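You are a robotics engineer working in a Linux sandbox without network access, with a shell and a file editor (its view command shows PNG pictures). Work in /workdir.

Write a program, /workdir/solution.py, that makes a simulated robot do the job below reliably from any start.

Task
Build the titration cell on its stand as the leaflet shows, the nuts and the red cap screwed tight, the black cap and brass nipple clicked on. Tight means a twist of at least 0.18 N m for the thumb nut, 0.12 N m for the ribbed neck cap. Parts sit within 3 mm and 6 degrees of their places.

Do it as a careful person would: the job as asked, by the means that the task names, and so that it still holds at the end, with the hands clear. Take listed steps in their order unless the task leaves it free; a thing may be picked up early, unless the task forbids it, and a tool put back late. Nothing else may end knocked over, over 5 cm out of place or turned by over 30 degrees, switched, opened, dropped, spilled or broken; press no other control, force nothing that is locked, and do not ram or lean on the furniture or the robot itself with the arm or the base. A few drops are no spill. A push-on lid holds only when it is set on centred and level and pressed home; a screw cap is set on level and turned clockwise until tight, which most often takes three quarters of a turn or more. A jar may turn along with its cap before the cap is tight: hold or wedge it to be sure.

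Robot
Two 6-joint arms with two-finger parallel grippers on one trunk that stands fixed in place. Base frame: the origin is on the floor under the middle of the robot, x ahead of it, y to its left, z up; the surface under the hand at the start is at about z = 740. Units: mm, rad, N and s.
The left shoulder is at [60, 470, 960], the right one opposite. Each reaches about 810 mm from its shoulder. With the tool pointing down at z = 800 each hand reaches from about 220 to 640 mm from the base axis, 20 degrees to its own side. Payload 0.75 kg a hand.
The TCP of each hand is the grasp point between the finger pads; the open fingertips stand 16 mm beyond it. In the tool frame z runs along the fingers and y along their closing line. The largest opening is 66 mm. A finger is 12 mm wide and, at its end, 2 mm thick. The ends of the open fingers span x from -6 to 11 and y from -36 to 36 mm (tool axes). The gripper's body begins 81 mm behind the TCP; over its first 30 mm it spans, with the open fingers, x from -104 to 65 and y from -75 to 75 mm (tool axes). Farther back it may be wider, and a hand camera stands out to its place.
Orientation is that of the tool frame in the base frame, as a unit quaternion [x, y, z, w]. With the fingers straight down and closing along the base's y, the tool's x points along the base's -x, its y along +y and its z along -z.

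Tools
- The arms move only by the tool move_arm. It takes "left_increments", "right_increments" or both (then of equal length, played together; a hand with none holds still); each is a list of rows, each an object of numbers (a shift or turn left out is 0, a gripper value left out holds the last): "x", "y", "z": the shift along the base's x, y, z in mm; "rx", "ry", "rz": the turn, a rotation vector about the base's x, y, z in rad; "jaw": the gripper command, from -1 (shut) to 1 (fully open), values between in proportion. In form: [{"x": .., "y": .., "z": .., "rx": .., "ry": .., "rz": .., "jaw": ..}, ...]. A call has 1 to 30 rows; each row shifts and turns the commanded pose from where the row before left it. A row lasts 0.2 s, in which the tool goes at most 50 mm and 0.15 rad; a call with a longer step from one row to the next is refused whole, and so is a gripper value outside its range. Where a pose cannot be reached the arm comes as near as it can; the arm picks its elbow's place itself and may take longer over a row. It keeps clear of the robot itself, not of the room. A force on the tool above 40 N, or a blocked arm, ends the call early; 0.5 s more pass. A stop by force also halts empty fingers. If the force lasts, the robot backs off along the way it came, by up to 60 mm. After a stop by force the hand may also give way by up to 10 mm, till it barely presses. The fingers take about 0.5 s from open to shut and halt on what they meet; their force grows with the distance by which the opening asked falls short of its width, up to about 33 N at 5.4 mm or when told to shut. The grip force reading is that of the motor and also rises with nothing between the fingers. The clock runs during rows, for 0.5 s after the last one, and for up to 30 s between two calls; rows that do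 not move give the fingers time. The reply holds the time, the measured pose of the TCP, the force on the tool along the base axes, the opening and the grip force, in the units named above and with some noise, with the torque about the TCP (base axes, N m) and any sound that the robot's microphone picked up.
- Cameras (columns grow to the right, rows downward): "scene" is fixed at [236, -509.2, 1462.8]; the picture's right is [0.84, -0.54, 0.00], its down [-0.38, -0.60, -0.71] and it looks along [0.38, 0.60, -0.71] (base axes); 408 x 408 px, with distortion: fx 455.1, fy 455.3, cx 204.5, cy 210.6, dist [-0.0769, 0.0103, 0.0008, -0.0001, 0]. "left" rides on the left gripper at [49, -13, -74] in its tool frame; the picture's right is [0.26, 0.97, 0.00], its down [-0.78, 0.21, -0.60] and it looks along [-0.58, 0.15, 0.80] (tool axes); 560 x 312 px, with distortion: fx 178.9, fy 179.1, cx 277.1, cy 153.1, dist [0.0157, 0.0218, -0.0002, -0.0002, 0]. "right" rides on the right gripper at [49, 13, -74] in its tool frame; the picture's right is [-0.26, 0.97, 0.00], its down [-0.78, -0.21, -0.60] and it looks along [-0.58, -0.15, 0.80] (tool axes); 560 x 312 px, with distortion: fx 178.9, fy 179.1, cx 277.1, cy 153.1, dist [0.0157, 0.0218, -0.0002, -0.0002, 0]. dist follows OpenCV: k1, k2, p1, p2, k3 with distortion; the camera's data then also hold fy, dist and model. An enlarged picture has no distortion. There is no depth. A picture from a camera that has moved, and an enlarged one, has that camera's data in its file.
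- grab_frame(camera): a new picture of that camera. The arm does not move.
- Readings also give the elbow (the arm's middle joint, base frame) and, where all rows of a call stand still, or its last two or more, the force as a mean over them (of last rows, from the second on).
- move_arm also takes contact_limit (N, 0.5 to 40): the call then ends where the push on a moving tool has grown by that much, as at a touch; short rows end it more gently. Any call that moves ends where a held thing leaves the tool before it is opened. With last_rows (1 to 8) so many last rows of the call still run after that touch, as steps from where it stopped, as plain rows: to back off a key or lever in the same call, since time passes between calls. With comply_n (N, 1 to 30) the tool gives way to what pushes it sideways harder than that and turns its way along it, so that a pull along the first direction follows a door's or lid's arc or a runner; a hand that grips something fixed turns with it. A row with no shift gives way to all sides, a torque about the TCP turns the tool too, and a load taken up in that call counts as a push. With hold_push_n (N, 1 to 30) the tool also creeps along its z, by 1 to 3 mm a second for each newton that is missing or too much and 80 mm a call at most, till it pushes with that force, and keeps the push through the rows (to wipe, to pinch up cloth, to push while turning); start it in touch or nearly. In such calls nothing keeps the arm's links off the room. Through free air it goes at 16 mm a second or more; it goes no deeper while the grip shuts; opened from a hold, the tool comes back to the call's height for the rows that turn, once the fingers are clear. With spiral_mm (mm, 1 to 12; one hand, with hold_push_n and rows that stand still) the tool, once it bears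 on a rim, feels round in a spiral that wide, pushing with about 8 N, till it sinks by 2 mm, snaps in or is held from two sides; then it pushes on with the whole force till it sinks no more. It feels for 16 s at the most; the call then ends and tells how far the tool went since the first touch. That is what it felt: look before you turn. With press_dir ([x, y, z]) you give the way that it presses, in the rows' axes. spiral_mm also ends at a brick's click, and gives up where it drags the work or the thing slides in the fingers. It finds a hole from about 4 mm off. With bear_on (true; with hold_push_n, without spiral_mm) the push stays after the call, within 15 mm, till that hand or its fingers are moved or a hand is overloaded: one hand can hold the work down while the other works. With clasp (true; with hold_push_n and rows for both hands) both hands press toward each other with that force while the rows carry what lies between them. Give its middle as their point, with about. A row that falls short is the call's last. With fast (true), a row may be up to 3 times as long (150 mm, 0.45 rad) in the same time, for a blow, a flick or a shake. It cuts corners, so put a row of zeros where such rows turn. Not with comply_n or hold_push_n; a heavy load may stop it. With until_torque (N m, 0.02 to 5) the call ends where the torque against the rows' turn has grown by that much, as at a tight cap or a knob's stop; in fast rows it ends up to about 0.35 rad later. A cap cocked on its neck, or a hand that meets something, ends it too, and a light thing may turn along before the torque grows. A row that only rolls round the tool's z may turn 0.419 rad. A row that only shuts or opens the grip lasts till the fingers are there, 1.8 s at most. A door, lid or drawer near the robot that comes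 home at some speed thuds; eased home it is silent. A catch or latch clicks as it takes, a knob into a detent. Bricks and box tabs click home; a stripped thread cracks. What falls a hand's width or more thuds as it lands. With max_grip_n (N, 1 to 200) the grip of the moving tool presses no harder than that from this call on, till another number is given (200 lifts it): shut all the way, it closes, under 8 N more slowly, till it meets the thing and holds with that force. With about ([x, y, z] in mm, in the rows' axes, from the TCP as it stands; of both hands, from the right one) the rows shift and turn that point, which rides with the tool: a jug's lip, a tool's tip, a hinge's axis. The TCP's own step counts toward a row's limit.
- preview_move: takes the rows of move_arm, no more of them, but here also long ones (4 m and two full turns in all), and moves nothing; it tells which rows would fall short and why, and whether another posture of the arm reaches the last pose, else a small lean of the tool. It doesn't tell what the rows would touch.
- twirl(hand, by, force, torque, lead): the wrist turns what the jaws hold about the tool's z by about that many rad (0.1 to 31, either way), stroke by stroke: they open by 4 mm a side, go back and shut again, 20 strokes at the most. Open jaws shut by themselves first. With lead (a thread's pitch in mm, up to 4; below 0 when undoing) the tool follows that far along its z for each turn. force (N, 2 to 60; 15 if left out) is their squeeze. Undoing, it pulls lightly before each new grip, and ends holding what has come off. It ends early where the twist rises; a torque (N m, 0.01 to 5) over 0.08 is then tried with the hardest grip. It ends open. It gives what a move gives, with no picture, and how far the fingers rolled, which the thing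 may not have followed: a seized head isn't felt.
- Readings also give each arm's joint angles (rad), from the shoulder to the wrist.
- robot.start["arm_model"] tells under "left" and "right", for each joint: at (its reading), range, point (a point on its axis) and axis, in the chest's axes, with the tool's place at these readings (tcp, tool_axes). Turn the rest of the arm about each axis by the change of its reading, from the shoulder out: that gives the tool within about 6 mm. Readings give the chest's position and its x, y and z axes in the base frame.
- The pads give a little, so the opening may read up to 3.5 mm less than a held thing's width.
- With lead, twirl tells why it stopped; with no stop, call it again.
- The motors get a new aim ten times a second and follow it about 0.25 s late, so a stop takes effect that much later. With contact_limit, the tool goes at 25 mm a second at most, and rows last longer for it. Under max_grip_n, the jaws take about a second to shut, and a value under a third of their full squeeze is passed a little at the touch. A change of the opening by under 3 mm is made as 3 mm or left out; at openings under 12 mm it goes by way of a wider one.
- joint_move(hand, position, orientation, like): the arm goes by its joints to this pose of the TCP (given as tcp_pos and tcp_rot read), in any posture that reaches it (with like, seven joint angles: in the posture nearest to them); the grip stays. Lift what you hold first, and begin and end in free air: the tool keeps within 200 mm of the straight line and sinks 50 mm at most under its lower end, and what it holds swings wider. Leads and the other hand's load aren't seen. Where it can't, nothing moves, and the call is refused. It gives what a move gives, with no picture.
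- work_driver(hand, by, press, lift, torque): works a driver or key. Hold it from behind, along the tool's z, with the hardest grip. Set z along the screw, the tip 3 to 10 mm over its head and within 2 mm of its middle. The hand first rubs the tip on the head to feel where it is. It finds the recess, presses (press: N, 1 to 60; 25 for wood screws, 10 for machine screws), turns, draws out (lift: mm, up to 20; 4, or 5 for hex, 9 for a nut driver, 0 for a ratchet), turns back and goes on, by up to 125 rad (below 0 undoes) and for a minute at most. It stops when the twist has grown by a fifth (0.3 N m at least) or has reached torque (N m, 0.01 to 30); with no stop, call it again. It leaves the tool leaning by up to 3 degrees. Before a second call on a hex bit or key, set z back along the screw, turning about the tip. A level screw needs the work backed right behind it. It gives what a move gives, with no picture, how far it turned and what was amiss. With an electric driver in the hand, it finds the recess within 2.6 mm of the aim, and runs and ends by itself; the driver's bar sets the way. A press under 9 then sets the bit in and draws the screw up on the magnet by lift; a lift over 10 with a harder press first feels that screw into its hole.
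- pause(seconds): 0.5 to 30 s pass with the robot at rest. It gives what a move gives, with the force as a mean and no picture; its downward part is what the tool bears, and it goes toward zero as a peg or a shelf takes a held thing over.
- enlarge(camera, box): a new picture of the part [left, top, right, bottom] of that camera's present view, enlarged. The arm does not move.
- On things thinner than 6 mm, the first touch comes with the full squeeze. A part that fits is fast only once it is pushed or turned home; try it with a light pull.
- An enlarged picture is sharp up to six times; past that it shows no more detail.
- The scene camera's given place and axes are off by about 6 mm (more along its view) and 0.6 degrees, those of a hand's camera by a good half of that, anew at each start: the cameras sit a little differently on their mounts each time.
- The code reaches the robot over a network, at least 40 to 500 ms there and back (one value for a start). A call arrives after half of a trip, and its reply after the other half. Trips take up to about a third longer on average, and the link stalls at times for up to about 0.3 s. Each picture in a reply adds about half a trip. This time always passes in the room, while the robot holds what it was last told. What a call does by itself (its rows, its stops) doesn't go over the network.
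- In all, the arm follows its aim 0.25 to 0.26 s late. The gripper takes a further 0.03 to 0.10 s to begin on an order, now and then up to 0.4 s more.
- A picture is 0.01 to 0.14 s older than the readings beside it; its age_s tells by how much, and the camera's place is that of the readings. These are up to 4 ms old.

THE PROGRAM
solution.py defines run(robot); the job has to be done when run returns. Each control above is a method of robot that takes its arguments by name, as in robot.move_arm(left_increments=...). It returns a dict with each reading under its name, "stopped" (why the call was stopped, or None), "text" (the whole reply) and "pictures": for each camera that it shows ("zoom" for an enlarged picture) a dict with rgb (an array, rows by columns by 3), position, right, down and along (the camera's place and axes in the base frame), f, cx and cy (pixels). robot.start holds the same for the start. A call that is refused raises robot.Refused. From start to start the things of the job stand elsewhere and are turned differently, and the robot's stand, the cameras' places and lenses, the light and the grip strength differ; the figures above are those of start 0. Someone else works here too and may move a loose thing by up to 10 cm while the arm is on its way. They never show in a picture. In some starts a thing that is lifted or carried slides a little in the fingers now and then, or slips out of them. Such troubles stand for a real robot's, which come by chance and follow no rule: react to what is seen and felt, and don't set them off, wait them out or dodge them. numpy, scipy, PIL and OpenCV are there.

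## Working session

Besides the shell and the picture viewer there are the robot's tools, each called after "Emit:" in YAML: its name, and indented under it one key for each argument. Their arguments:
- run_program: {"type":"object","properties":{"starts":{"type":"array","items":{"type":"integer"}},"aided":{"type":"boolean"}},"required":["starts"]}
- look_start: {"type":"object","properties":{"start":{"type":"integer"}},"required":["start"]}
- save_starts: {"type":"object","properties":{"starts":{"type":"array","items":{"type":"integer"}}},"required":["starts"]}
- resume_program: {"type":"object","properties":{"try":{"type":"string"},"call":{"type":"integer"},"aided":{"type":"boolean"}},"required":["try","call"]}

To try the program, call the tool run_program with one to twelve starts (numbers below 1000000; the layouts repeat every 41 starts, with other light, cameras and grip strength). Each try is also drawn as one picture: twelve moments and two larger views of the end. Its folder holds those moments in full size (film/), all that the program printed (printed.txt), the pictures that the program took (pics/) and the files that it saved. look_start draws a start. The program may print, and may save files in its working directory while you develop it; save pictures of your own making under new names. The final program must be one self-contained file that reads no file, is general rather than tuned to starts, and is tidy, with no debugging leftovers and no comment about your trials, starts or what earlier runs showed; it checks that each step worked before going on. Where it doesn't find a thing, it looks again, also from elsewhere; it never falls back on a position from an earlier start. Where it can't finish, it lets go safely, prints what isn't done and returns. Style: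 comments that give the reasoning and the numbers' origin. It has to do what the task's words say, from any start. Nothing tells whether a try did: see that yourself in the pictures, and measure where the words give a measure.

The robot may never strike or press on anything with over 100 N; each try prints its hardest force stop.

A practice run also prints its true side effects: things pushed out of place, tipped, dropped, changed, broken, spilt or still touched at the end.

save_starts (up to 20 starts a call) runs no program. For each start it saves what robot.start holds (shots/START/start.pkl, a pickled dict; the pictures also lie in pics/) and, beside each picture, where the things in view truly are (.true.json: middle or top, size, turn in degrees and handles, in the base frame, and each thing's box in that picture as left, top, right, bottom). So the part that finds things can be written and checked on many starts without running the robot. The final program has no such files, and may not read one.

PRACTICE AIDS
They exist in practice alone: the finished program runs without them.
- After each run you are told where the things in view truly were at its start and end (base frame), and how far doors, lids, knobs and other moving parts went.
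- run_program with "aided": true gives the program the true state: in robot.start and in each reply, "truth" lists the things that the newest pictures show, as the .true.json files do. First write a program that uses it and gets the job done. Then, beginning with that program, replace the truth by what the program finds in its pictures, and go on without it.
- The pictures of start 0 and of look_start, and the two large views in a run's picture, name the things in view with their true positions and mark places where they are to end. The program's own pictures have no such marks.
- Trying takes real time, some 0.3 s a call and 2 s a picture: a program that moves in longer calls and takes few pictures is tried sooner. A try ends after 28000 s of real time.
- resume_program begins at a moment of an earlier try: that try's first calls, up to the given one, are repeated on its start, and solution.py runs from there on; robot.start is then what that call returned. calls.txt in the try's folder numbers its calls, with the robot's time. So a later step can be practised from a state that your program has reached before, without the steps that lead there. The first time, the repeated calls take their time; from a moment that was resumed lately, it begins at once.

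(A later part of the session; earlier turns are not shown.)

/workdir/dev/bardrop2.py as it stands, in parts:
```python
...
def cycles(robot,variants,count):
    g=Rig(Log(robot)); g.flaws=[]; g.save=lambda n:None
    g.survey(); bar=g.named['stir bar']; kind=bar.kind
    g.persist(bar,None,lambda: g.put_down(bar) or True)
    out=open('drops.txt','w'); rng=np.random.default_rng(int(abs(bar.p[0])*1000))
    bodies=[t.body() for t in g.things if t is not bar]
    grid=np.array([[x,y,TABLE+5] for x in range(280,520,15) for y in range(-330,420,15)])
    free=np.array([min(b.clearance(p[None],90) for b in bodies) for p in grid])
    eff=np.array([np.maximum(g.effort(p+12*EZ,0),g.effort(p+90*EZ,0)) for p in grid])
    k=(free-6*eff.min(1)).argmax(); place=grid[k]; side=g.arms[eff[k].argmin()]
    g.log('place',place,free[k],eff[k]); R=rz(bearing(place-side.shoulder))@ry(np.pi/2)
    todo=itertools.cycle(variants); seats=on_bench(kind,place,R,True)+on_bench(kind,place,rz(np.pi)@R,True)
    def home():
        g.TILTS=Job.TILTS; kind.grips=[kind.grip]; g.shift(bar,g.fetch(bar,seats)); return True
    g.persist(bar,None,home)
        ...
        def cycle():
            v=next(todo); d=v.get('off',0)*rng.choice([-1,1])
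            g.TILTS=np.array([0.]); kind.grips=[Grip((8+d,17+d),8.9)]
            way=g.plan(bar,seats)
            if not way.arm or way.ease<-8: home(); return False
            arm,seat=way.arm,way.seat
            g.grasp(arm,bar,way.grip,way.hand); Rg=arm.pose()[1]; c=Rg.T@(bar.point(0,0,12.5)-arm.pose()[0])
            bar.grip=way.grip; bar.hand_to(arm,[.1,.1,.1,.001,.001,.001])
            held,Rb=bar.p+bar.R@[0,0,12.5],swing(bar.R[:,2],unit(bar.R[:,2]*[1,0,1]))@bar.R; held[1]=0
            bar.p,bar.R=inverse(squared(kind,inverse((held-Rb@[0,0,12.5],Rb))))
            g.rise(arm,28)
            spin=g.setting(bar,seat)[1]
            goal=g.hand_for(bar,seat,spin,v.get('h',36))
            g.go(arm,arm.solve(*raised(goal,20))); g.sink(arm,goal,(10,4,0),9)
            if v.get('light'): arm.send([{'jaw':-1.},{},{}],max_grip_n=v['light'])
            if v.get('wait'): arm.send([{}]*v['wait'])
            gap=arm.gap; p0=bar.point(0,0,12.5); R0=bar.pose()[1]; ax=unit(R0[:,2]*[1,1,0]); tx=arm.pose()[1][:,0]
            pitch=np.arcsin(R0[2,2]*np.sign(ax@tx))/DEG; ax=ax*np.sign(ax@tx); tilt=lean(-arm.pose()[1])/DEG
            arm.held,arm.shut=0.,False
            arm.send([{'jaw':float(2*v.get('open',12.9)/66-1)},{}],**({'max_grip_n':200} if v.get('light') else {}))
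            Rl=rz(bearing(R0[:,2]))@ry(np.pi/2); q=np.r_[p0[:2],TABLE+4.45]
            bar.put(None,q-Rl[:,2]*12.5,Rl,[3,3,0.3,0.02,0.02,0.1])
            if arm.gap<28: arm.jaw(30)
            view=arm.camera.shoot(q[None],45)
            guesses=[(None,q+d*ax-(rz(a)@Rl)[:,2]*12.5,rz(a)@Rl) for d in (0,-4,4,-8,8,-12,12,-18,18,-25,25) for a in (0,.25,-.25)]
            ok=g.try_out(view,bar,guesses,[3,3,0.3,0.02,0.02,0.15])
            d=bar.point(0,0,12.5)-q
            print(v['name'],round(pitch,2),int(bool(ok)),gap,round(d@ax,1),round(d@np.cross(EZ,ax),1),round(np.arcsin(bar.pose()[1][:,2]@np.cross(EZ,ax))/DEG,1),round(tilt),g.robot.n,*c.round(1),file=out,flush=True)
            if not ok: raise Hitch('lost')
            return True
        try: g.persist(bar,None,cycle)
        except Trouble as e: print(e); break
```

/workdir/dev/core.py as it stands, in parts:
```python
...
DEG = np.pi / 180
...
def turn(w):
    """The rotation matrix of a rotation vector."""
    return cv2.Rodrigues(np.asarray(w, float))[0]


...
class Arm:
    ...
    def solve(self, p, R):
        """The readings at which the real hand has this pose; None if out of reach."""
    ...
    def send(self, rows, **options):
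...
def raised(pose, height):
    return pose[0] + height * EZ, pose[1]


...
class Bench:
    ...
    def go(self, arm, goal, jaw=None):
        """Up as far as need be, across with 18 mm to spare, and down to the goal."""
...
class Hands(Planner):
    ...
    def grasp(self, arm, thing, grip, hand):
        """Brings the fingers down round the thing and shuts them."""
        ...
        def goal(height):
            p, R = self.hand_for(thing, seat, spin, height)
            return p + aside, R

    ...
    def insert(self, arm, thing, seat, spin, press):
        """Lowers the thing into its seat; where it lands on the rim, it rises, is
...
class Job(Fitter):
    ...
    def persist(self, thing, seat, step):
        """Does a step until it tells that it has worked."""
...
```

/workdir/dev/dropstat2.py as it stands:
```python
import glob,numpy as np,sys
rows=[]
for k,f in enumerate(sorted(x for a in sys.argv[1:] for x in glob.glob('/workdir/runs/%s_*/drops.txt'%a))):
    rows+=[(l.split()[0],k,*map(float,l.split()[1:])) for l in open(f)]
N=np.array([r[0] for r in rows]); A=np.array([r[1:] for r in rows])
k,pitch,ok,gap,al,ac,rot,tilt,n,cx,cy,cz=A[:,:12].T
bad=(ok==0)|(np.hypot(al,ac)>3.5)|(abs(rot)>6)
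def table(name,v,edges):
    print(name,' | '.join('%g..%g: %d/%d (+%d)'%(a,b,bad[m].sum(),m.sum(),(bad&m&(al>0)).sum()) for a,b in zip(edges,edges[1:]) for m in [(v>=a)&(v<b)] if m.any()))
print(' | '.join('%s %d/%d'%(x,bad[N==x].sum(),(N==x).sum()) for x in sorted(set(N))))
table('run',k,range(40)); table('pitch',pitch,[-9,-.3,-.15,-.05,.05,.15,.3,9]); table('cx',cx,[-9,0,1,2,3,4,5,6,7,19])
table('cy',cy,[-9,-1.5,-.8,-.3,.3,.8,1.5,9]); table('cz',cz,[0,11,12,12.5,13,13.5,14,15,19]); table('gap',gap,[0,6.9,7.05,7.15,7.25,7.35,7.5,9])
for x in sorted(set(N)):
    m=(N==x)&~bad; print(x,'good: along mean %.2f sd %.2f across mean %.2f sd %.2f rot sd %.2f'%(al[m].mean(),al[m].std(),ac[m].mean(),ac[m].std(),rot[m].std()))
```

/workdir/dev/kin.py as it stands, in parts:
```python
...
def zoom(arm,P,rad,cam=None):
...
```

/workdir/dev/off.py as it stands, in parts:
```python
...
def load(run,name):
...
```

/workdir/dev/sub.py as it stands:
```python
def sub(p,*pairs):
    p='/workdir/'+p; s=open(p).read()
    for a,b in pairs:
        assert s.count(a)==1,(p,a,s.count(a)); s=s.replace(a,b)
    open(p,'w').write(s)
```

```bash
cd /workdir; for r in 002_start0 003_start0; do echo $r; ls runs/$r/pics | grep zoom.png | tr '\n' ' '; echo; done; ls /tmp/*.png | head -40; python3 - <<'E'
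import glob,cv2,numpy as np
F=sorted(glob.glob('/workdir/runs/002_start0/pics/*zoom.png'))[:24]
T=[]
for f in F:
    im=cv2.imread(f); im=cv2.resize(im,(200,200)); cv2.putText(im,f.split('/')[-1][:3],(4,16),0,.6,(0,0,255),2); T.append(im)
T+=[np.zeros((200,200,3),np.uint8)]*(-len(T)%6)
cv2.imwrite('/tmp/m.png',np.vstack([np.hstack(T[i:i+6]) for i in range(0,len(T),6)]))
E
```

```text
002_start0
001_zoom.png 002_zoom.png 003_zoom.png 004_zoom.png 005_zoom.png 006_zoom.png 007_zoom.png 008_zoom.png 009_zoom.png 
003_start0
015_zoom.png 016_zoom.png 
/tmp/a.png
/tmp/m.png
/tmp/m1.png
/tmp/m2.png
/tmp/m_bead_tube.png
/tmp/m_black_cap.png
/tmp/m_cup.png
/tmp/m_first_nut.png
/tmp/m_first_sleeve.png
/tmp/m_first_spacer.png
/tmp/m_gas_inlet.png
/tmp/m_gasket.png
/tmp/m_generator.png
/tmp/m_indicator.png
/tmp/m_nipple.png
/tmp/m_red_cap.png
/tmp/m_stopper.png
/tmp/s0.png
```

View /tmp/m.png

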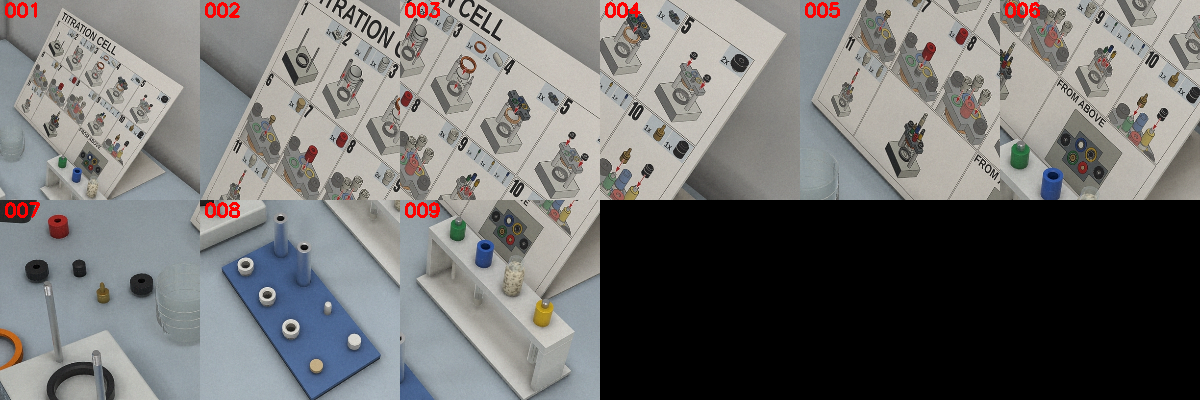

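```bash
cd /workdir; sed -n '/def drop_in/,/def steps/p' dev/attic/90_job_pour_last.py; cat src/30_belief.py | sed -n '/^class Frame/,$p'; sed -n '/^def tool/,/^def /p' src/10_geometry.py; python3 - <<'E'
import pickle,numpy as np
s=pickle.load(open('/workdir/shots/0/start.pkl','rb')); print(np.round(s['arm_model']['left']['range'],2).tolist())
E
```

```text
    def drop_in(self, bar, seat, along):
        """Lets the bar go 36 mm over the bottom, which is as deep in the cup as the fingers can open."""
        cup, drop = seat.base, 36
        turns = [rz(along - bearing(cup.pose()[1][:, 0]) + end) @ ry(side * np.pi / 2)
                 for end in (0, np.pi) for side in (1, -1)]
        way = self.fetch(bar, [Seat(cup, seat.at + drop * EZ - R[:, 2] * bar.kind.top / 2, seat.entry + 4 - drop, R,
                                    keyed=True, play=4) for R in turns])
        arm, over, hold = way.arm, way.seat, (bar.p, bar.R)
        spin = self.line_up(arm, bar, over)
        # The fingers hide most of the bar, so its hold is better known from the taking.
        bar.put(arm, *hold, self.SLIDE)
        self.sink(arm, self.hand_for(bar, over, spin, 0), (over.entry, 20, 10, 4, 0), 1.0)
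        self.log("bar at", cup.body().local(bar.point(0, 0, 12.5)), arm.force)
        arm.jaw(bar.kind.grip.width + over.play)
        bar.put(cup, over.at - drop * EZ, over.R, np.zeros(6))
        self.rise(arm, over.entry + 10)

    def pour_out(self, bar, cup):
        """Holds the cup on its side, its mouth toward a clear stretch of the bench, and tips it on
        until its wall slopes by 32 degrees. A bar that falls far tumbles away, so the lip stays
        10 mm over the bench; the hand is rolled over, to have its slim side beneath by then."""
        bodies, runs = [t.body() for t in self.things], []
        for x, y, heading in itertools.product(range(310, 560, 30), range(-260, 480, 40), range(0, 360, 20)):
            run = [x, y, TABLE + 5] + np.outer(np.arange(0, 140, 20), rz(heading * DEG)[:, 0])
            room = min((run[:, :2] - BENCH[0]).min() - 30, (BENCH[1] - run[:, :2]).min(), 70)
            runs += [(min(body.clearance(run, room) for body in bodies), Seat(None, seat.at + 10 * EZ, 4, seat.R, True))
                     for seat in on_bench(CUP, run[0], rz(heading * DEG) @ ry(122 * DEG))]
        ways = (self.plan(cup, [seat for room, seat in runs if room > least], np.pi) for least in (65, 50, 35))
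        way = next((way for way in ways if way.ease > -2), None)
        self.log("pour", way and (way.ease, way.arm.side, way.seat.at, way.seat.R[:, 2], lean(-way.hand[1]) / DEG))
        if way:
            self.take(cup, way)
            tipped = self.hand_for(cup, way.seat, 0, 0)
            level = tipped[0] + 25 * EZ, turn(0.8 * unit(np.cross(way.seat.R[:, 2], EZ))) @ tipped[1]
            self.go(way.arm, way.arm.solve(*level))
            self.steer(way.arm, tipped, 2)
            self.log("poured", cup.point(0, 0, 75), cup.pose()[1][:, 2], way.arm.force)
            bar.put(None, cup.point(0, 0, 130), bar.R, np.zeros(6))
            self.steer(way.arm, level)
            self.refit(way.arm, cup)

    def lay_in(self, bar, seat, in_ring):
        """The stir bar is to lie in the middle of the cup, along the line of the posts. No finger
        reaches the bottom, so a bar that has bounced astray is poured out and dropped in anew."""
        cup, stand = seat.base, in_ring.base
        for pourings_left in (3, 2, 1, 0):
            if bar.parent is not cup:
                self.drop_in(bar, seat, bearing(stand.R[:, 0]))
            if self.lies_in(bar, seat):
                off, axis = bar.point(0, 0, bar.kind.top / 2) - seat.pose()[0], bar.pose()[1][:, 2]
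                self.log("SEATED bar", off @ stand.R, np.arcsin(axis @ stand.R[:, 1]) / DEG)
                if norm(off) < 2.8 and abs(axis @ stand.R[:, 1]) < np.sin(5.5 * DEG):
                    return True
            if pourings_left:
                with contextlib.suppress(Hitch):
                    self.pour_out(bar, cup)
                self.persist(cup, in_ring, lambda: self.place(cup, in_ring))
                if bar.parent is None and not self.lies_in(bar, seat):
                    self.find(bar, fallen=True)
        # The rest can be built all the same.
        self.flaws.append("the stir bar is not seen within 3 mm and 6 degrees of its place in the cup")
        return True

    def steps(self):
class Frame:
    """A pose in a parent's axes; its six states are a shift and a turn."""

    def __init__(self, belief, parent, p, R, spread):
        self.parent, self.p, self.R = parent, np.array(p, float), np.array(R, float)
        belief.enlist(self, spread)

    def base(self):
        return self.parent.pose() if self.parent else (np.zeros(3), np.eye(3))

    def pose(self):
        p, R = self.base()
        return p + R @ self.p, R @ self.R

    def point(self, *local):
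        p, R = self.pose()
        return p + R @ local

    def jacobian(self, about):
        """How the states shift the point `about` of this frame, and turn it."""
        J = self.parent.jacobian(about) if self.parent else np.zeros((6, len(self.belief.cov)))
        p, R = self.base()
        J[:, self.states] += twist_map(p + R @ self.p, R, about)
        return J

    def absorb(self, change):
        self.p, self.R = self.p + change[:3], turn(change[3:]) @ self.R

    def put(self, parent, p, R, spread):
        self.parent, self.p, self.R = parent, np.array(p, float), np.array(R, float)
        self.belief.reset(self.states, spread)

    def hand_to(self, parent, spread):
        """Stays where it is, but goes with another parent from now on."""
        (p, R), (p0, R0) = self.pose(), parent.pose()
        self.put(parent, (p - p0) @ R0, R0.T @ R, spread)

    def loosen(self, spread):
        self.belief.cov[self.states, self.states] += np.diag(np.square(spread))

    def supports(self):
        """Itself, what it rests on, and so on down to the bench."""
        return [self] + (self.parent.supports() if self.parent else [])

    def rides_on(self, other):
        return self is other or (self.parent is not None and self.parent.rides_on(other))


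class Body:
    """Solids at a pose."""

    def __init__(self, solids, p, R):
        self.solids, self.p, self.R = solids, p, R
        self.corners = np.vstack([s.corners for s in solids]) @ R.T + p
        low, high = self.corners.min(0), self.corners.max(0)
        self.middle, self.size = (low + high) / 2, norm(high - low) / 2

    def moved(self, twist, about):
        W = turn(twist[3:])
        return Body(self.solids, about + W @ (self.p - about) + twist[:3], W @ self.R)

    def local(self, P):
        return (P - self.p) @ self.R

    def edges(self, eye, step):
        found = [s.edges(self.local(eye), step) for s in self.solids if s.drawn]
        P, T, N = (np.vstack(a) @ self.R.T for a in zip(*found))
        return P + self.p, T, N

    def hides(self, eye, P):
        hidden = np.zeros(len(P), bool)
        near = np.flatnonzero(norm(np.cross(unit(P - eye), self.middle - eye)) < self.size)
        for solid in self.solids if len(near) else ():
            hidden[near] |= solid.hides(self.local(eye), self.local(P[near]))
        return hidden

    def clearance(self, P, far):
        """The least distance to the points, or `far` if that is less."""
        Q = self.local(P[norm(P - self.middle) < self.size + far])
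        for solid in self.solids if len(Q) else ():
            near = ((Q > solid.corners.min(0) - far) & (Q < solid.corners.max(0) + far)).all(1)
            if near.any():
                far = min(far, solid.distance(Q[near]).min())
        return far


class Thing(Frame):
    """A thing of the job. Its home is the pocket or hole that it comes from, if any;
    its grip is the one by which it was last taken."""

    def __init__(self, belief, name, kind, home):
        super().__init__(belief, None, np.zeros(3), np.eye(3), np.zeros(6))
        self.name, self.kind, self.home, self.grip = name, kind, home, kind.grip

    def body(self):
        return Body(self.kind.solids, *self.pose())

    def hold(self):
        """The arm that holds it, the grip, and the hand's pose in the thing's axes."""
        return self.parent, self.grip, inverse((self.p, self.R))
def tool(azimuth, tilt, roll=0.0):
    """A hand pointing down, its fingers then swung out by tilt toward azimuth."""
    return rz(azimuth) @ ry(np.pi - tilt) @ rz(roll)


def twist_map(p, R, about):
[[-3.05, 3.05], [-1.82, 1.22], [0.0, 0.0], [0.03, 3.11], [-3.05, 3.05], [-1.83, 2.2], [-3.05, 3.05]]
```

```bash
cd /workdir; python3 - <<'E'
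import sys; sys.path.insert(0,'dev')
from sub import sub
sub('dev/bardrop2.py',
("for x in range(280,520,15) for y in range(-330,420,15)","for x in range(320,520,15) for y in range(-300,400,15)"),
("            g.grasp(arm,bar,way.grip,way.hand);","            arm.send([{}],max_grip_n=v.get('grip',200))\n            g.grasp(arm,bar,way.grip,way.hand);"),
("            g.go(arm,arm.solve(*raised(goal,20)));","""            mid=goal[0]+goal[1]@(bar.p+bar.R@[0,0,12.5]); W=turn(goal[1][:,0]*v.get('roll',0)*DEG)@turn(goal[1][:,1]*v.get('pitch',0)*DEG); goal=(mid+W@(goal[0]-mid),W@goal[1])
            g.go(arm,arm.solve(*raised(goal,20)));"""),
("if v.get('light') else {}","if v.get('light') or v.get('grip') else {}"),
("""        try: g.persist(bar,None,cycle)
        except Trouble as e: print(e); break""","""        try: g.persist(bar,None,cycle)
        except Trouble as e: print(e); break"""))
E
cat > solution.py <<'E'
import sys; sys.path.insert(0,'/workdir/dev')
from bardrop2 import *
def run(robot): cycles(robot,[dict(name='A'),dict(name='R',roll=15),dict(name='S',roll=-32),dict(name='G',grip=5),dict(name='P',pitch=.5),dict(name='Q',pitch=-.5)],108)
E
```

```text
(no output)
```

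Emit:
run_program:
  starts: [300,301,302,303,304,305,306]

```text
start 300: the program ran to its end; ended at 4906 s after 3425 calls; force stops 0; side effects: none; picture: runs/099_start300/film.png
truly, at the start (base frame, mm): cell stand middle [501.0, 68.0, 813.0], turned -110.0 degrees; cell cup middle [650.0, 174.0, 777.0], turned -82.0 degrees; cell gasket middle [394.0, 240.0, 745.0], turned -97.0 degrees; cell head middle [363.0, 391.0, 754.0], turned -79.0 degrees; spacer middle [443.0, -77.0, 784.0], turned -73.0 degrees; spacer middle [459.0, -129.0, 784.0], turned -73.0 degrees; small stir bar middle [475.0, -182.0, 756.0], turned -73.0 degrees; joint sleeve middle [390.0, -93.0, 754.0], turned -73.0 degrees; joint sleeve middle [407.0, -145.0, 754.0], turned -73.0 degrees; joint sleeve middle [423.0, -198.0, 754.0], turned -73.0 degrees; septum plug middle [439.0, -250.0, 751.0], turned -73.0 degrees; generator electrode middle [661.0, -170.0, 806.0], turned -94.0 degrees; indicator electrode middle [654.0, -270.0, 810.0], turned -94.0 degrees; gas inlet middle [664.0, -121.0, 807.0], turned -94.0 degrees; bead tube middle [657.0, -220.0, 848.0], turned -94.0 degrees; vent stopper middle [491.0, -234.0, 754.0], turned -73.0 degrees
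truly, at the end (base frame, mm): cell stand middle [501.0, 68.0, 813.0], turned -110.0 degrees; cell cup middle [650.0, 174.0, 777.0], turned -82.0 degrees; cell gasket middle [394.0, 240.0, 745.0], turned -97.0 degrees; cell head middle [363.0, 391.0, 754.0], turned -79.0 degrees; spacer middle [443.0, -77.0, 784.0], turned -73.0 degrees; spacer middle [459.0, -129.0, 784.0], turned -73.0 degrees; small stir bar middle [337.0, 126.0, 744.0], turned 39.0 degrees; joint sleeve middle [390.0, -93.0, 754.0], turned -73.0 degrees; joint sleeve middle [406.0, -145.0, 754.0], turned -73.0 degrees; joint sleeve middle [422.0, -198.0, 754.0], turned -73.0 degrees; septum plug middle [438.0, -250.0, 751.0], turned -73.0 degrees; generator electrode middle [661.0, -170.0, 806.0], turned -94.0 degrees; indicator electrode middle [654.0, -270.0, 810.0], turned -94.0 degrees; gas inlet middle [664.0, -121.0, 807.0], turned -94.0 degrees; bead tube middle [657.0, -220.0, 848.0], turned -94.0 degrees; vent stopper middle [491.0, -234.0, 754.0], turned -73.0 degrees

start 301: the program ran to its end; ended at 836 s after 498 calls; force stops 0; side effects: none; picture: runs/099_start301/film.png
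truly, at the start (base frame, mm): cell stand middle [472.0, 69.0, 813.0], turned -114.0 degrees; cell cup middle [653.0, 122.0, 777.0], turned -54.0 degrees; cell gasket middle [474.0, 234.0, 745.0], turned -83.0 degrees; cell head middle [422.0, 389.0, 754.0], turned -111.0 degrees; spacer middle [551.0, -109.0, 784.0], turned -90.0 degrees; spacer middle [552.0, -164.0, 784.0], turned -90.0 degrees; small stir bar middle [552.0, -219.0, 756.0], turned -90.0 degrees; joint sleeve middle [496.0, -109.0, 754.0], turned -90.0 degrees; joint sleeve middle [497.0, -164.0, 754.0], turned -90.0 degrees; joint sleeve middle [497.0, -219.0, 754.0], turned -90.0 degrees; septum plug middle [497.0, -274.0, 751.0], turned -90.0 degrees; generator electrode middle [651.0, -110.0, 806.0], turned -83.0 degrees; indicator electrode middle [664.0, -209.0, 810.0], turned -83.0 degrees; gas inlet middle [645.0, -60.0, 807.0], turned -83.0 degrees; bead tube middle [657.0, -159.0, 848.0], turned -83.0 degrees; vent stopper middle [552.0, -274.0, 754.0], turned -90.0 degrees
truly, at the end (base frame, mm): cell stand middle [472.0, 69.0, 813.0], turned -114.0 degrees; cell cup middle [653.0, 122.0, 777.0], turned -54.0 degrees; cell gasket middle [474.0, 234.0, 745.0], turned -83.0 degrees; cell head middle [422.0, 389.0, 754.0], turned -111.0 degrees; spacer middle [551.0, -108.0, 784.0], turned -90.0 degrees; spacer middle [552.0, -163.0, 784.0], turned -90.0 degrees; small stir bar middle [198.0, 161.0, 744.0], turned 51.0 degrees; joint sleeve middle [496.0, -108.0, 754.0], turned -90.0 degrees; joint sleeve middle [497.0, -163.0, 754.0], turned -90.0 degrees; joint sleeve middle [497.0, -218.0, 754.0], turned -90.0 degrees; septum plug middle [497.0, -273.0, 751.0], turned -90.0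 degrees; generator electrode middle [651.0, -110.0, 806.0], turned -83.0 degrees; indicator electrode middle [664.0, -209.0, 810.0], turned -83.0 degrees; gas inlet middle [645.0, -60.0, 807.0], turned -83.0 degrees; bead tube middle [657.0, -159.0, 848.0], turned -83.0 degrees; vent stopper middle [552.0, -273.0, 754.0], turned -90.0 degrees
no hand can bring the stir bar to its place

start 302: the program ran to its end; ended at 367 s after 310 calls; force stops 0; side effects: none; picture: runs/099_start302/film.png
truly, at the start (base frame, mm): cell stand middle [441.0, 78.0, 813.0], turned -87.0 degrees; cell cup middle [632.0, 236.0, 777.0], turned -86.0 degrees; cell gasket middle [389.0, 232.0, 745.0], turned -93.0 degrees; cell head middle [396.0, 368.0, 754.0], turned -98.0 degrees; spacer middle [383.0, -81.0, 784.0], turned -70.0 degrees; spacer middle [402.0, -133.0, 784.0], turned -70.0 degrees; small stir bar middle [421.0, -185.0, 756.0], turned -70.0 degrees; joint sleeve middle [331.0, -101.0, 754.0], turned -70.0 degrees; joint sleeve middle [351.0, -152.0, 754.0], turned -70.0 degrees; joint sleeve middle [370.0, -204.0, 754.0], turned -70.0 degrees; septum plug middle [389.0, -255.0, 751.0], turned -70.0 degrees; generator electrode middle [610.0, -72.0, 806.0], turned -70.0 degrees; indicator electrode middle [645.0, -166.0, 810.0], turned -70.0 degrees; gas inlet middle [593.0, -25.0, 807.0], turned -70.0 degrees; bead tube middle [627.0, -119.0, 848.0], turned -70.0 degrees; vent stopper middle [441.0, -236.0, 754.0], turned -70.0 degrees
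truly, at the end (base frame, mm): cell stand middle [441.0, 78.0, 813.0], turned -87.0 degrees; cell cup middle [632.0, 236.0, 777.0], turned -86.0 degrees; cell gasket middle [389.0, 232.0, 745.0], turned -93.0 degrees; cell head middle [396.0, 368.0, 754.0], turned -98.0 degrees; spacer middle [383.0, -81.0, 784.0], turned -70.0 degrees; spacer middle [402.0, -133.0, 784.0], turned -70.0 degrees; small stir bar middle [515.0, -154.0, 744.0], turned 125.0 degrees; joint sleeve middle [331.0, -101.0, 754.0], turned -70.0 degrees; joint sleeve middle [351.0, -152.0, 754.0], turned -70.0 degrees; joint sleeve middle [370.0, -204.0, 754.0], turned -70.0 degrees; septum plug middle [389.0, -255.0, 751.0], turned -70.0 degrees; generator electrode middle [610.0, -72.0, 806.0], turned -70.0 degrees; indicator electrode middle [645.0, -166.0, 810.0], turned -70.0 degrees; gas inlet middle [593.0, -25.0, 807.0], turned -70.0 degrees; bead tube middle [627.0, -119.0, 848.0], turned -70.0 degrees; vent stopper middle [441.0, -236.0, 754.0], turned -70.0 degrees
the stir bar does not come right: it is not as it should be

start 303: the program ran to its end; ended at 2720 s after 1983 calls; force stops 0; side effects: none; picture: runs/099_start303/film.png
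truly, at the start (base frame, mm): cell stand middle [492.0, 90.0, 813.0], turned -107.0 degrees; cell cup middle [641.0, 249.0, 777.0], turned -97.0 degrees; cell gasket middle [445.0, 234.0, 745.0], turned -92.0 degrees; cell head middle [442.0, 372.0, 754.0], turned -120.0 degrees; spacer middle [543.0, -54.0, 784.0], turned -89.0 degrees; spacer middle [544.0, -109.0, 784.0], turned -89.0 degrees; small stir bar middle [545.0, -164.0, 756.0], turned -89.0 degrees; joint sleeve middle [488.0, -56.0, 754.0], turned -89.0 degrees; joint sleeve middle [489.0, -111.0, 754.0], turned -89.0 degrees; joint sleeve middle [490.0, -166.0, 754.0], turned -89.0 degrees; septum plug middle [492.0, -221.0, 751.0], turned -89.0 degrees; generator electrode middle [665.0, -141.0, 806.0], turned -99.0 degrees; indicator electrode middle [649.0, -240.0, 810.0], turned -99.0 degrees; gas inlet middle [672.0, -92.0, 807.0], turned -99.0 degrees; bead tube middle [657.0, -190.0, 848.0], turned -99.0 degrees; vent stopper middle [547.0, -219.0, 754.0], turned -89.0 degrees
truly, at the end (base frame, mm): cell stand middle [492.0, 90.0, 813.0], turned -107.0 degrees; cell cup middle [641.0, 249.0, 777.0], turned -97.0 degrees; cell gasket middle [445.0, 234.0, 745.0], turned -92.0 degrees; cell head middle [442.0, 372.0, 754.0], turned -120.0 degrees; spacer middle [542.0, -54.0, 784.0], turned -89.0 degrees; spacer middle [544.0, -109.0, 784.0], turned -89.0 degrees; small stir bar middle [240.0, -52.0, 744.0], turned -163.0 degrees; joint sleeve middle [487.0, -56.0, 754.0], turned -89.0 degrees; joint sleeve middle [489.0, -111.0, 754.0], turned -89.0 degrees; joint sleeve middle [490.0, -166.0, 754.0], turned -89.0 degrees; septum plug middle [491.0, -221.0, 751.0], turned -89.0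 degrees; generator electrode middle [665.0, -141.0, 806.0], turned -99.0 degrees; indicator electrode middle [649.0, -240.0, 810.0], turned -99.0 degrees; gas inlet middle [672.0, -92.0, 807.0], turned -99.0 degrees; bead tube middle [657.0, -190.0, 848.0], turned -99.0 degrees; vent stopper middle [546.0, -219.0, 754.0], turned -89.0 degrees
the stir bar does not come right: the right arm was stopped on its way

start 304: the program ran to its end; ended at 4467 s after 3470 calls; force stops 0; side effects: none; picture: runs/099_start304/film.png
truly, at the start (base frame, mm): cell stand middle [513.0, 78.0, 813.0], turned -92.0 degrees; cell cup middle [608.0, 243.0, 777.0], turned -78.0 degrees; cell gasket middle [332.0, 127.0, 745.0], turned -63.0 degrees; cell head middle [481.0, 366.0, 754.0], turned -83.0 degrees; spacer middle [503.0, -100.0, 784.0], turned -108.0 degrees; spacer middle [486.0, -153.0, 784.0], turned -108.0 degrees; small stir bar middle [469.0, -205.0, 756.0], turned -108.0 degrees; joint sleeve middle [451.0, -83.0, 754.0], turned -108.0 degrees; joint sleeve middle [434.0, -136.0, 754.0], turned -108.0 degrees; joint sleeve middle [417.0, -188.0, 754.0], turned -108.0 degrees; septum plug middle [400.0, -240.0, 751.0], turned -108.0 degrees; generator electrode middle [606.0, -142.0, 806.0], turned -78.0 degrees; indicator electrode middle [627.0, -240.0, 810.0], turned -78.0 degrees; gas inlet middle [595.0, -93.0, 807.0], turned -78.0 degrees; bead tube middle [616.0, -191.0, 848.0], turned -78.0 degrees; vent stopper middle [452.0, -257.0, 754.0], turned -108.0 degrees
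truly, at the end (base frame, mm): cell stand middle [513.0, 78.0, 813.0], turned -92.0 degrees; cell cup middle [608.0, 243.0, 777.0], turned -78.0 degrees; cell gasket middle [332.0, 127.0, 745.0], turned -63.0 degrees; cell head middle [481.0, 366.0, 754.0], turned -83.0 degrees; spacer middle [503.0, -101.0, 784.0], turned -108.0 degrees; spacer middle [486.0, -154.0, 784.0], turned -108.0 degrees; small stir bar middle [323.0, 303.0, 744.0], turned -121.0 degrees; joint sleeve middle [451.0, -84.0, 754.0], turned -108.0 degrees; joint sleeve middle [434.0, -137.0, 754.0], turned -108.0 degrees; joint sleeve middle [417.0, -189.0, 754.0], turned -108.0 degrees; septum plug middle [399.0, -241.0, 751.0], turned -108.0 degrees; generator electrode middle [606.0, -142.0, 806.0], turned -78.0 degrees; indicator electrode middle [627.0, -240.0, 810.0], turned -78.0 degrees; gas inlet middle [595.0, -93.0, 807.0], turned -78.0 degrees; bead tube middle [616.0, -191.0, 848.0], turned -78.0 degrees; vent stopper middle [452.0, -259.0, 754.0], turned -108.0 degrees

start 305: the program ran to its end; ended at 1142 s after 749 calls; force stops 0; side effects: none; picture: runs/099_start305/film.png
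truly, at the start (base frame, mm): cell stand middle [448.0, 64.0, 813.0], turned -84.0 degrees; cell cup middle [584.0, 106.0, 777.0], turned -70.0 degrees; cell gasket middle [361.0, 222.0, 745.0], turned -54.0 degrees; cell head middle [477.0, 392.0, 754.0], turned -113.0 degrees; spacer middle [496.0, -102.0, 784.0], turned -104.0 degrees; spacer middle [483.0, -156.0, 784.0], turned -104.0 degrees; small stir bar middle [470.0, -209.0, 756.0], turned -104.0 degrees; joint sleeve middle [443.0, -89.0, 754.0], turned -104.0 degrees; joint sleeve middle [430.0, -143.0, 754.0], turned -104.0 degrees; joint sleeve middle [417.0, -196.0, 754.0], turned -104.0 degrees; septum plug middle [404.0, -250.0, 751.0], turned -104.0 degrees; generator electrode middle [625.0, -98.0, 806.0], turned -102.0 degrees; indicator electrode middle [604.0, -196.0, 810.0], turned -102.0 degrees; gas inlet middle [635.0, -49.0, 807.0], turned -102.0 degrees; bead tube middle [615.0, -147.0, 848.0], turned -102.0 degrees; vent stopper middle [458.0, -263.0, 754.0], turned -104.0 degrees
truly, at the end (base frame, mm): cell stand middle [448.0, 64.0, 813.0], turned -84.0 degrees; cell cup middle [584.0, 106.0, 777.0], turned -70.0 degrees; cell gasket middle [361.0, 222.0, 745.0], turned -54.0 degrees; cell head middle [477.0, 392.0, 754.0], turned -113.0 degrees; spacer middle [496.0, -102.0, 784.0], turned -104.0 degrees; spacer middle [483.0, -156.0, 784.0], turned -104.0 degrees; small stir bar middle [229.0, -131.0, 744.0], turned 148.0 degrees; joint sleeve middle [443.0, -89.0, 754.0], turned -104.0 degrees; joint sleeve middle [430.0, -143.0, 754.0], turned -104.0 degrees; joint sleeve middle [417.0, -196.0, 754.0], turned -104.0 degrees; septum plug middle [404.0, -250.0, 751.0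], turned -104.0 degrees; generator electrode middle [625.0, -98.0, 806.0], turned -102.0 degrees; indicator electrode middle [604.0, -196.0, 810.0], turned -102.0 degrees; gas inlet middle [635.0, -49.0, 807.0], turned -102.0 degrees; bead tube middle [615.0, -147.0, 848.0], turned -102.0 degrees; vent stopper middle [457.0, -263.0, 754.0], turned -104.0 degrees
no hand can bring the stir bar to its place

start 306: the program ran to its end; ended at 1828 s after 1190 calls; force stops 0; side effects: none; picture: runs/099_start306/film.png
truly, at the start (base frame, mm): cell stand middle [487.0, 62.0, 813.0], turned -104.0 degrees; cell cup middle [616.0, 232.0, 777.0], turned -113.0 degrees; cell gasket middle [402.0, 228.0, 745.0], turned -64.0 degrees; cell head middle [381.0, 397.0, 754.0], turned -98.0 degrees; spacer middle [467.0, -105.0, 784.0], turned -96.0 degrees; spacer middle [462.0, -160.0, 784.0], turned -96.0 degrees; small stir bar middle [457.0, -214.0, 756.0], turned -96.0 degrees; joint sleeve middle [413.0, -99.0, 754.0], turned -96.0 degrees; joint sleeve middle [407.0, -154.0, 754.0], turned -96.0 degrees; joint sleeve middle [402.0, -209.0, 754.0], turned -96.0 degrees; septum plug middle [397.0, -264.0, 751.0], turned -96.0 degrees; generator electrode middle [598.0, -163.0, 806.0], turned -75.0 degrees; indicator electrode middle [623.0, -260.0, 810.0], turned -75.0 degrees; gas inlet middle [585.0, -115.0, 807.0], turned -75.0 degrees; bead tube middle [611.0, -211.0, 848.0], turned -75.0 degrees; vent stopper middle [451.0, -269.0, 754.0], turned -96.0 degrees
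truly, at the end (base frame, mm): cell stand middle [487.0, 62.0, 813.0], turned -104.0 degrees; cell cup middle [616.0, 232.0, 777.0], turned -113.0 degrees; cell gasket middle [402.0, 228.0, 745.0], turned -64.0 degrees; cell head middle [381.0, 397.0, 754.0], turned -98.0 degrees; spacer middle [468.0, -105.0, 784.0], turned -95.0 degrees; spacer middle [463.0, -160.0, 784.0], turned -95.0 degrees; small stir bar middle [286.0, -2.0, 744.0], turned -143.0 degrees; joint sleeve middle [413.0, -100.0, 754.0], turned -96.0 degrees; joint sleeve middle [408.0, -154.0, 754.0], turned -96.0 degrees; joint sleeve middle [402.0, -209.0, 754.0], turned -95.0 degrees; septum plug middle [397.0, -264.0, 751.0], turned -96.0 degrees; generator electrode middle [598.0, -163.0, 806.0], turned -75.0 degrees; indicator electrode middle [623.0, -260.0, 810.0], turned -75.0 degrees; gas inlet middle [585.0, -115.0, 807.0], turned -75.0 degrees; bead tube middle [611.0, -211.0, 848.0], turned -75.0 degrees; vent stopper middle [452.0, -269.0, 754.0], turned -95.0 degrees
no hand can bring the stir bar to its place
```

```bash
cd /workdir && python3 dev/dropstat2.py 099 2>&1 | tail -30; ls; ls tries 2>/dev/null | tail -5
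```

```text
/workdir/dev/dropstat2.py:14: RuntimeWarning: Mean of empty slice.
  m=(N==x)&~bad; print(x,'good: along mean %.2f sd %.2f across mean %.2f sd %.2f rot sd %.2f'%(al[m].mean(),al[m].std(),ac[m].mean(),ac[m].std(),rot[m].std()))
numpy/_core/_methods.py:144: RuntimeWarning: invalid value encountered in scalar divide
  ret = ret.dtype.type(ret / rcount)
numpy/_core/_methods.py:222: RuntimeWarning: Degrees of freedom <= 0 for slice
  ret = _var(a, axis=axis, dtype=dtype, out=out, ddof=ddof,
numpy/_core/_methods.py:180: RuntimeWarning: invalid value encountered in divide
  arrmean = um.true_divide(arrmean, div, out=arrmean,
numpy/_core/_methods.py:214: RuntimeWarning: invalid value encountered in scalar divide
  ret = ret.dtype.type(ret / rcount)
A 15/76 | G 15/65 | P 18/70 | Q 8/71 | R 77/77 | S 74/75
run 0..1: 70/154 (+4) | 1..2: 3/8 (+2) | 3..4: 34/69 (+8) | 4..5: 73/148 (+48) | 5..6: 10/24 (+5) | 6..7: 17/31 (+2)
pitch -9..-0.3: 19/62 (+9) | -0.3..-0.15: 26/52 (+6) | -0.15..-0.05: 24/53 (+9) | -0.05..0.05: 40/65 (+10) | 0.05..0.15: 26/45 (+7) | 0.15..0.3: 36/59 (+8) | 0.3..9: 36/98 (+20)
cx -9..0: 1/1 (+0) | 0..1: 7/12 (+2) | 1..2: 17/30 (+3) | 2..3: 44/103 (+13) | 3..4: 74/153 (+23) | 4..5: 46/94 (+23) | 5..6: 15/33 (+5) | 6..7: 3/7 (+0) | 7..19: 0/1 (+0)
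cy -9..-1.5: 2/4 (+0) | -1.5..-0.8: 16/38 (+4) | -0.8..-0.3: 35/79 (+14) | -0.3..0.3: 92/188 (+29) | 0.3..0.8: 41/79 (+19) | 0.8..1.5: 19/37 (+3) | 1.5..9: 2/9 (+0)
cz 0..11: 3/12 (+0) | 11..12: 45/100 (+11) | 12..12.5: 61/115 (+18) | 12.5..13: 52/108 (+23) | 13..13.5: 37/80 (+14) | 13.5..14: 8/17 (+3) | 14..15: 0/1 (+0) | 15..19: 1/1 (+0)
gap 6.9..7.05: 111/214 (+56) | 7.15..7.25: 15/27 (+2) | 7.25..7.35: 67/135 (+4) | 7.35..7.5: 2/8 (+2) | 7.5..9: 12/50 (+5)
A good: along mean -0.06 sd 0.98 across mean -0.10 sd 0.70 rot sd 0.94
G good: along mean -0.07 sd 0.86 across mean -0.14 sd 0.58 rot sd 0.93
P good: along mean 0.13 sd 0.78 across mean -0.32 sd 0.53 rot sd 0.71
Q good: along mean -0.44 sd 1.12 across mean -0.20 sd 0.48 rot sd 0.87
R good: along mean nan sd nan across mean nan sd nan rot sd nan
S good: along mean 1.00 sd 0.00 across mean 0.80 sd 0.00 rot sd 0.00
dev
pics
runs
shots
solution.py
src
start0
```

```bash
cd /workdir && grep -n "def drop_in" -A95 src/90_job.py
```

```text
165:    def drop_in(self, bar, seat, along):
166-        """Lets the bar go 36 mm over the bottom, which is as deep in the cup as the fingers can open."""
167-        cup, drop = seat.base, 36
168-        turns = [rz(along - bearing(cup.pose()[1][:, 0]) + end) @ ry(side * np.pi / 2)
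169-                 for end in (0, np.pi) for side in (1, -1)]
170-        way = self.fetch(bar, [Seat(cup, seat.at + drop * EZ - R[:, 2] * bar.kind.top / 2, seat.entry + 4 - drop, R,
171-                                    keyed=True, play=4) for R in turns])
172-        arm, over, hold = way.arm, way.seat, (bar.p, bar.R)
173-        spin = self.line_up(arm, bar, over)
174-        # The fingers hide most of the bar, so its hold is better known from the taking.
175-        bar.put(arm, *hold, self.SLIDE)
176-        self.sink(arm, self.hand_for(bar, over, spin, 0), (over.entry, 20, 10, 4, 0), 1.0)
177-        self.log("bar at", cup.body().local(bar.point(0, 0, 12.5)), arm.force)
178-        arm.jaw(bar.grip.width + over.play)
179-        bar.put(cup, over.at - drop * EZ, over.R, np.zeros(6))
180-        self.rise(arm, over.entry + 10)
181-
182-    def lay_in(self, bar, seat):
183-        """The stir bar is to lie in the middle of the cup, along the line of the posts. No finger
184-        reaches the bottom, so a bar that has bounced astray stays so, and the rest is built."""
185-        cup, stand = seat.base, self.named["stand"]
186-        if bar.parent is not cup:
187-            self.drop_in(bar, seat, bearing(stand.R[:, 0]))
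188-        bar.loosen([5, 5, 0.05, 0, 0, 0.2])
189-        seen = any(self.fit(view, bar, cup) for swung in (0, 0.6, -0.6)
190-                   for view in self.overlook(cup.point(0, 0, 20), 30, None, swung, distance=230))
191-        off, axis = bar.point(0, 0, bar.kind.top / 2) - seat.pose()[0], bar.pose()[1][:, 2]
192-        self.log("SEATED bar", seen, off @ stand.R, np.arcsin(axis @ stand.R[:, 1]) / DEG)
193-        if not seen or norm(off) > 3 or abs(axis @ stand.R[:, 1]) > np.sin(6 * DEG):
194-            self.flaws.append("the stir bar is not seen within 3 mm and 6 degrees of its place in the cup")
195-        return True
196-
197-    def steps(self):
198-        """The leaflet's steps 2 to 11: what to do with which part, its seat, and more.
199-        The entries are the lengths by which two parts overlap."""
200-        t = self.named
201-        stand, cup, head = t["stand"], t["cup"], t["head"]
202-        for ordinal, at in zip(("first", "second"), POSTS):
203-            yield self.place, ordinal + " spacer", Seat(stand, (*at, 40), 107)
204-        yield self.place, "cup", Seat(stand, (0, 0, 40), 12)
205-        # The bar goes in before the gasket narrows the cup's mouth.
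206-        yield self.lay_in, "stir bar", Seat(cup, (0, 0, 7.5), 68, ry(np.pi / 2))
207-        # A fingertip may land on the cup's rim as early as the gasket's skirt (6 deep) would. The
208-        # skirt has 2 mm of play, so any landing counts as within, and the look afterwards decides.
209-        yield self.place, "gasket", Seat(cup, (0, 0, 75), 6 + 1 + self.WITHIN)
210-        yield self.place, "head", Seat(stand, (0, 0, 119.6), 27.4, keyed=True)
211-        # The torques leave 0.1 N m for the reading's noise and the wrist's own friction.
212-        for ordinal, at in zip(("first", "second"), POSTS):
213-            yield self.screw_on, ordinal + " nut", Seat(stand, (*at, 133.6), 13.4), 0.3
214-        yield self.place, "septum", Seat(head, (*NECK, 28), -SEPTUM.foot)
215-        yield self.screw_on, "red cap", Seat(head, (*NECK, 17), 16), 0.22
216-        # The red cap bars the right hand from the yellow port, which therefore gets
217-        # the sleeve that is nearest to the left hand.
218-        sleeves = {"yellow": "first sleeve", "blue": "second sleeve", "green": "third sleeve"}
219-        for colour, name in sleeves.items():
220-            yield self.place, name, Seat(head, (*PORTS[colour], 14), -SLEEVE.foot)
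221-        # The far ports come first, so that the hand need not reach over tall parts.
222-        for name, colour in (("generator", "blue"), ("indicator", "yellow"), ("gas inlet", "green")):
223-            yield self.place, name, Seat(t[sleeves[colour]], (0, 0, SLEEVE.top), -t[name].kind.foot)
224-        yield self.click_on, "nipple", Seat(t["gas inlet"], (0, 0, 19.8), 8), Grip((12.9, 24.8), 5.8)
225-        yield self.click_on, "black cap", Seat(t["indicator"], (0, 0, 23.75), 8), Grip((17, 21), 6)
226-        yield self.place, "bead tube", Seat(t["generator"], (0, 0, GENERATOR.top), -BEAD_TUBE.foot)
227-        yield self.place, "stopper", Seat(t["bead tube"], (0, 0, BEAD_TUBE.top), -STOPPER.foot)
228-
229-    def fit_part(self, do, name, seat, *more):
230-        thing = self.named[name]
231-        self.left.snapped = self.right.snapped = False
232-        self.persist(thing, seat, lambda: do(thing, seat, *more))
233-        self.to_do.remove(name)
234-
235-    def work(self):
236-        self.survey()
237-        stand = self.named["stand"]
238-        self.persist(stand, None, lambda: self.pull_near(stand))
239-        for step in self.steps():
240-            self.fit_part(*step)
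241-
242-    def withdraw(self):
243-        """Sets down what a hand still holds, and takes both hands clear."""
244-        for thing in self.things:
245-            if thing.parent in self.arms and thing.parent.held:
246-                with contextlib.suppress(Trouble):
247-                    self.put_down(thing)
248-        for arm in self.arms:
249-            with contextlib.suppress(Trouble):
250-                arm.let_go()
251-                self.park(arm)
252-
253-
254-def run(robot):
255-    job = Job(robot)
256-    try:
257-        job.work()
258-    except Exception as trouble:      # whatever the cause, the hands have to let go and come clear
259-        job.flaws.append("%s; not fitted: %s" % (trouble, ", ".join(job.to_do)))
260-    job.withdraw()
```

```bash
cd /workdir && cat solution.py; echo -----; cat dev/dropstat2.py; ls dev; ls runs | tail -5
```

```text
import sys; sys.path.insert(0,'/workdir/dev')
from bardrop2 import *
def run(robot): cycles(robot,[dict(name='A'),dict(name='R',roll=15),dict(name='S',roll=-32),dict(name='G',grip=5),dict(name='P',pitch=.5),dict(name='Q',pitch=-.5)],108)
-----
import glob,numpy as np,sys
rows=[]
for k,f in enumerate(sorted(x for a in sys.argv[1:] for x in glob.glob('/workdir/runs/%s_*/drops.txt'%a))):
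    rows+=[(l.split()[0],k,*map(float,l.split()[1:])) for l in open(f)]
N=np.array([r[0] for r in rows]); A=np.array([r[1:] for r in rows])
k,pitch,ok,gap,al,ac,rot,tilt,n,cx,cy,cz=A[:,:12].T
bad=(ok==0)|(np.hypot(al,ac)>3.5)|(abs(rot)>6)
def table(name,v,edges):
    print(name,' | '.join('%g..%g: %d/%d (+%d)'%(a,b,bad[m].sum(),m.sum(),(bad&m&(al>0)).sum()) for a,b in zip(edges,edges[1:]) for m in [(v>=a)&(v<b)] if m.any()))
print(' | '.join('%s %d/%d'%(x,bad[N==x].sum(),(N==x).sum()) for x in sorted(set(N))))
table('run',k,range(40)); table('pitch',pitch,[-9,-.3,-.15,-.05,.05,.15,.3,9]); table('cx',cx,[-9,0,1,2,3,4,5,6,7,19])
table('cy',cy,[-9,-1.5,-.8,-.3,.3,.8,1.5,9]); table('cz',cz,[0,11,12,12.5,13,13.5,14,15,19]); table('gap',gap,[0,6.9,7.05,7.15,7.25,7.35,7.5,9])
for x in sorted(set(N)):
    m=(N==x)&~bad; print(x,'good: along mean %.2f sd %.2f across mean %.2f sd %.2f rot sd %.2f'%(al[m].mean(),al[m].std(),ac[m].mean(),ac[m].std(),rot[m].std()))
__pycache__
aid.py
att.py
attic
bardrop.py
bardrop2.py
bp.py
build.py
calib.py
core.py
ctx.sh
dims.py
dropplot.py
drops.py
dropstat.py
dropstat2.py
endview.py
fitdims.py
fits.py
go.py
grid.py
harness.py
held.py
hyst.py
kin.py
land.py
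land2.py
lint.py
live.py
loose.py
margins.py
mont.py
off.py
offl.py
parts.py
pitch.py
poke0.py
pour.py
pv.py
rec.py
refit.py
rel.py
seatstat.py
slides.py
sm.py
sm.sh
standtrack.py
stub.py
sub.py
sur.py
sv.py
tries.py
vis.py
099_start302
099_start303
099_start304
099_start305
099_start306
```

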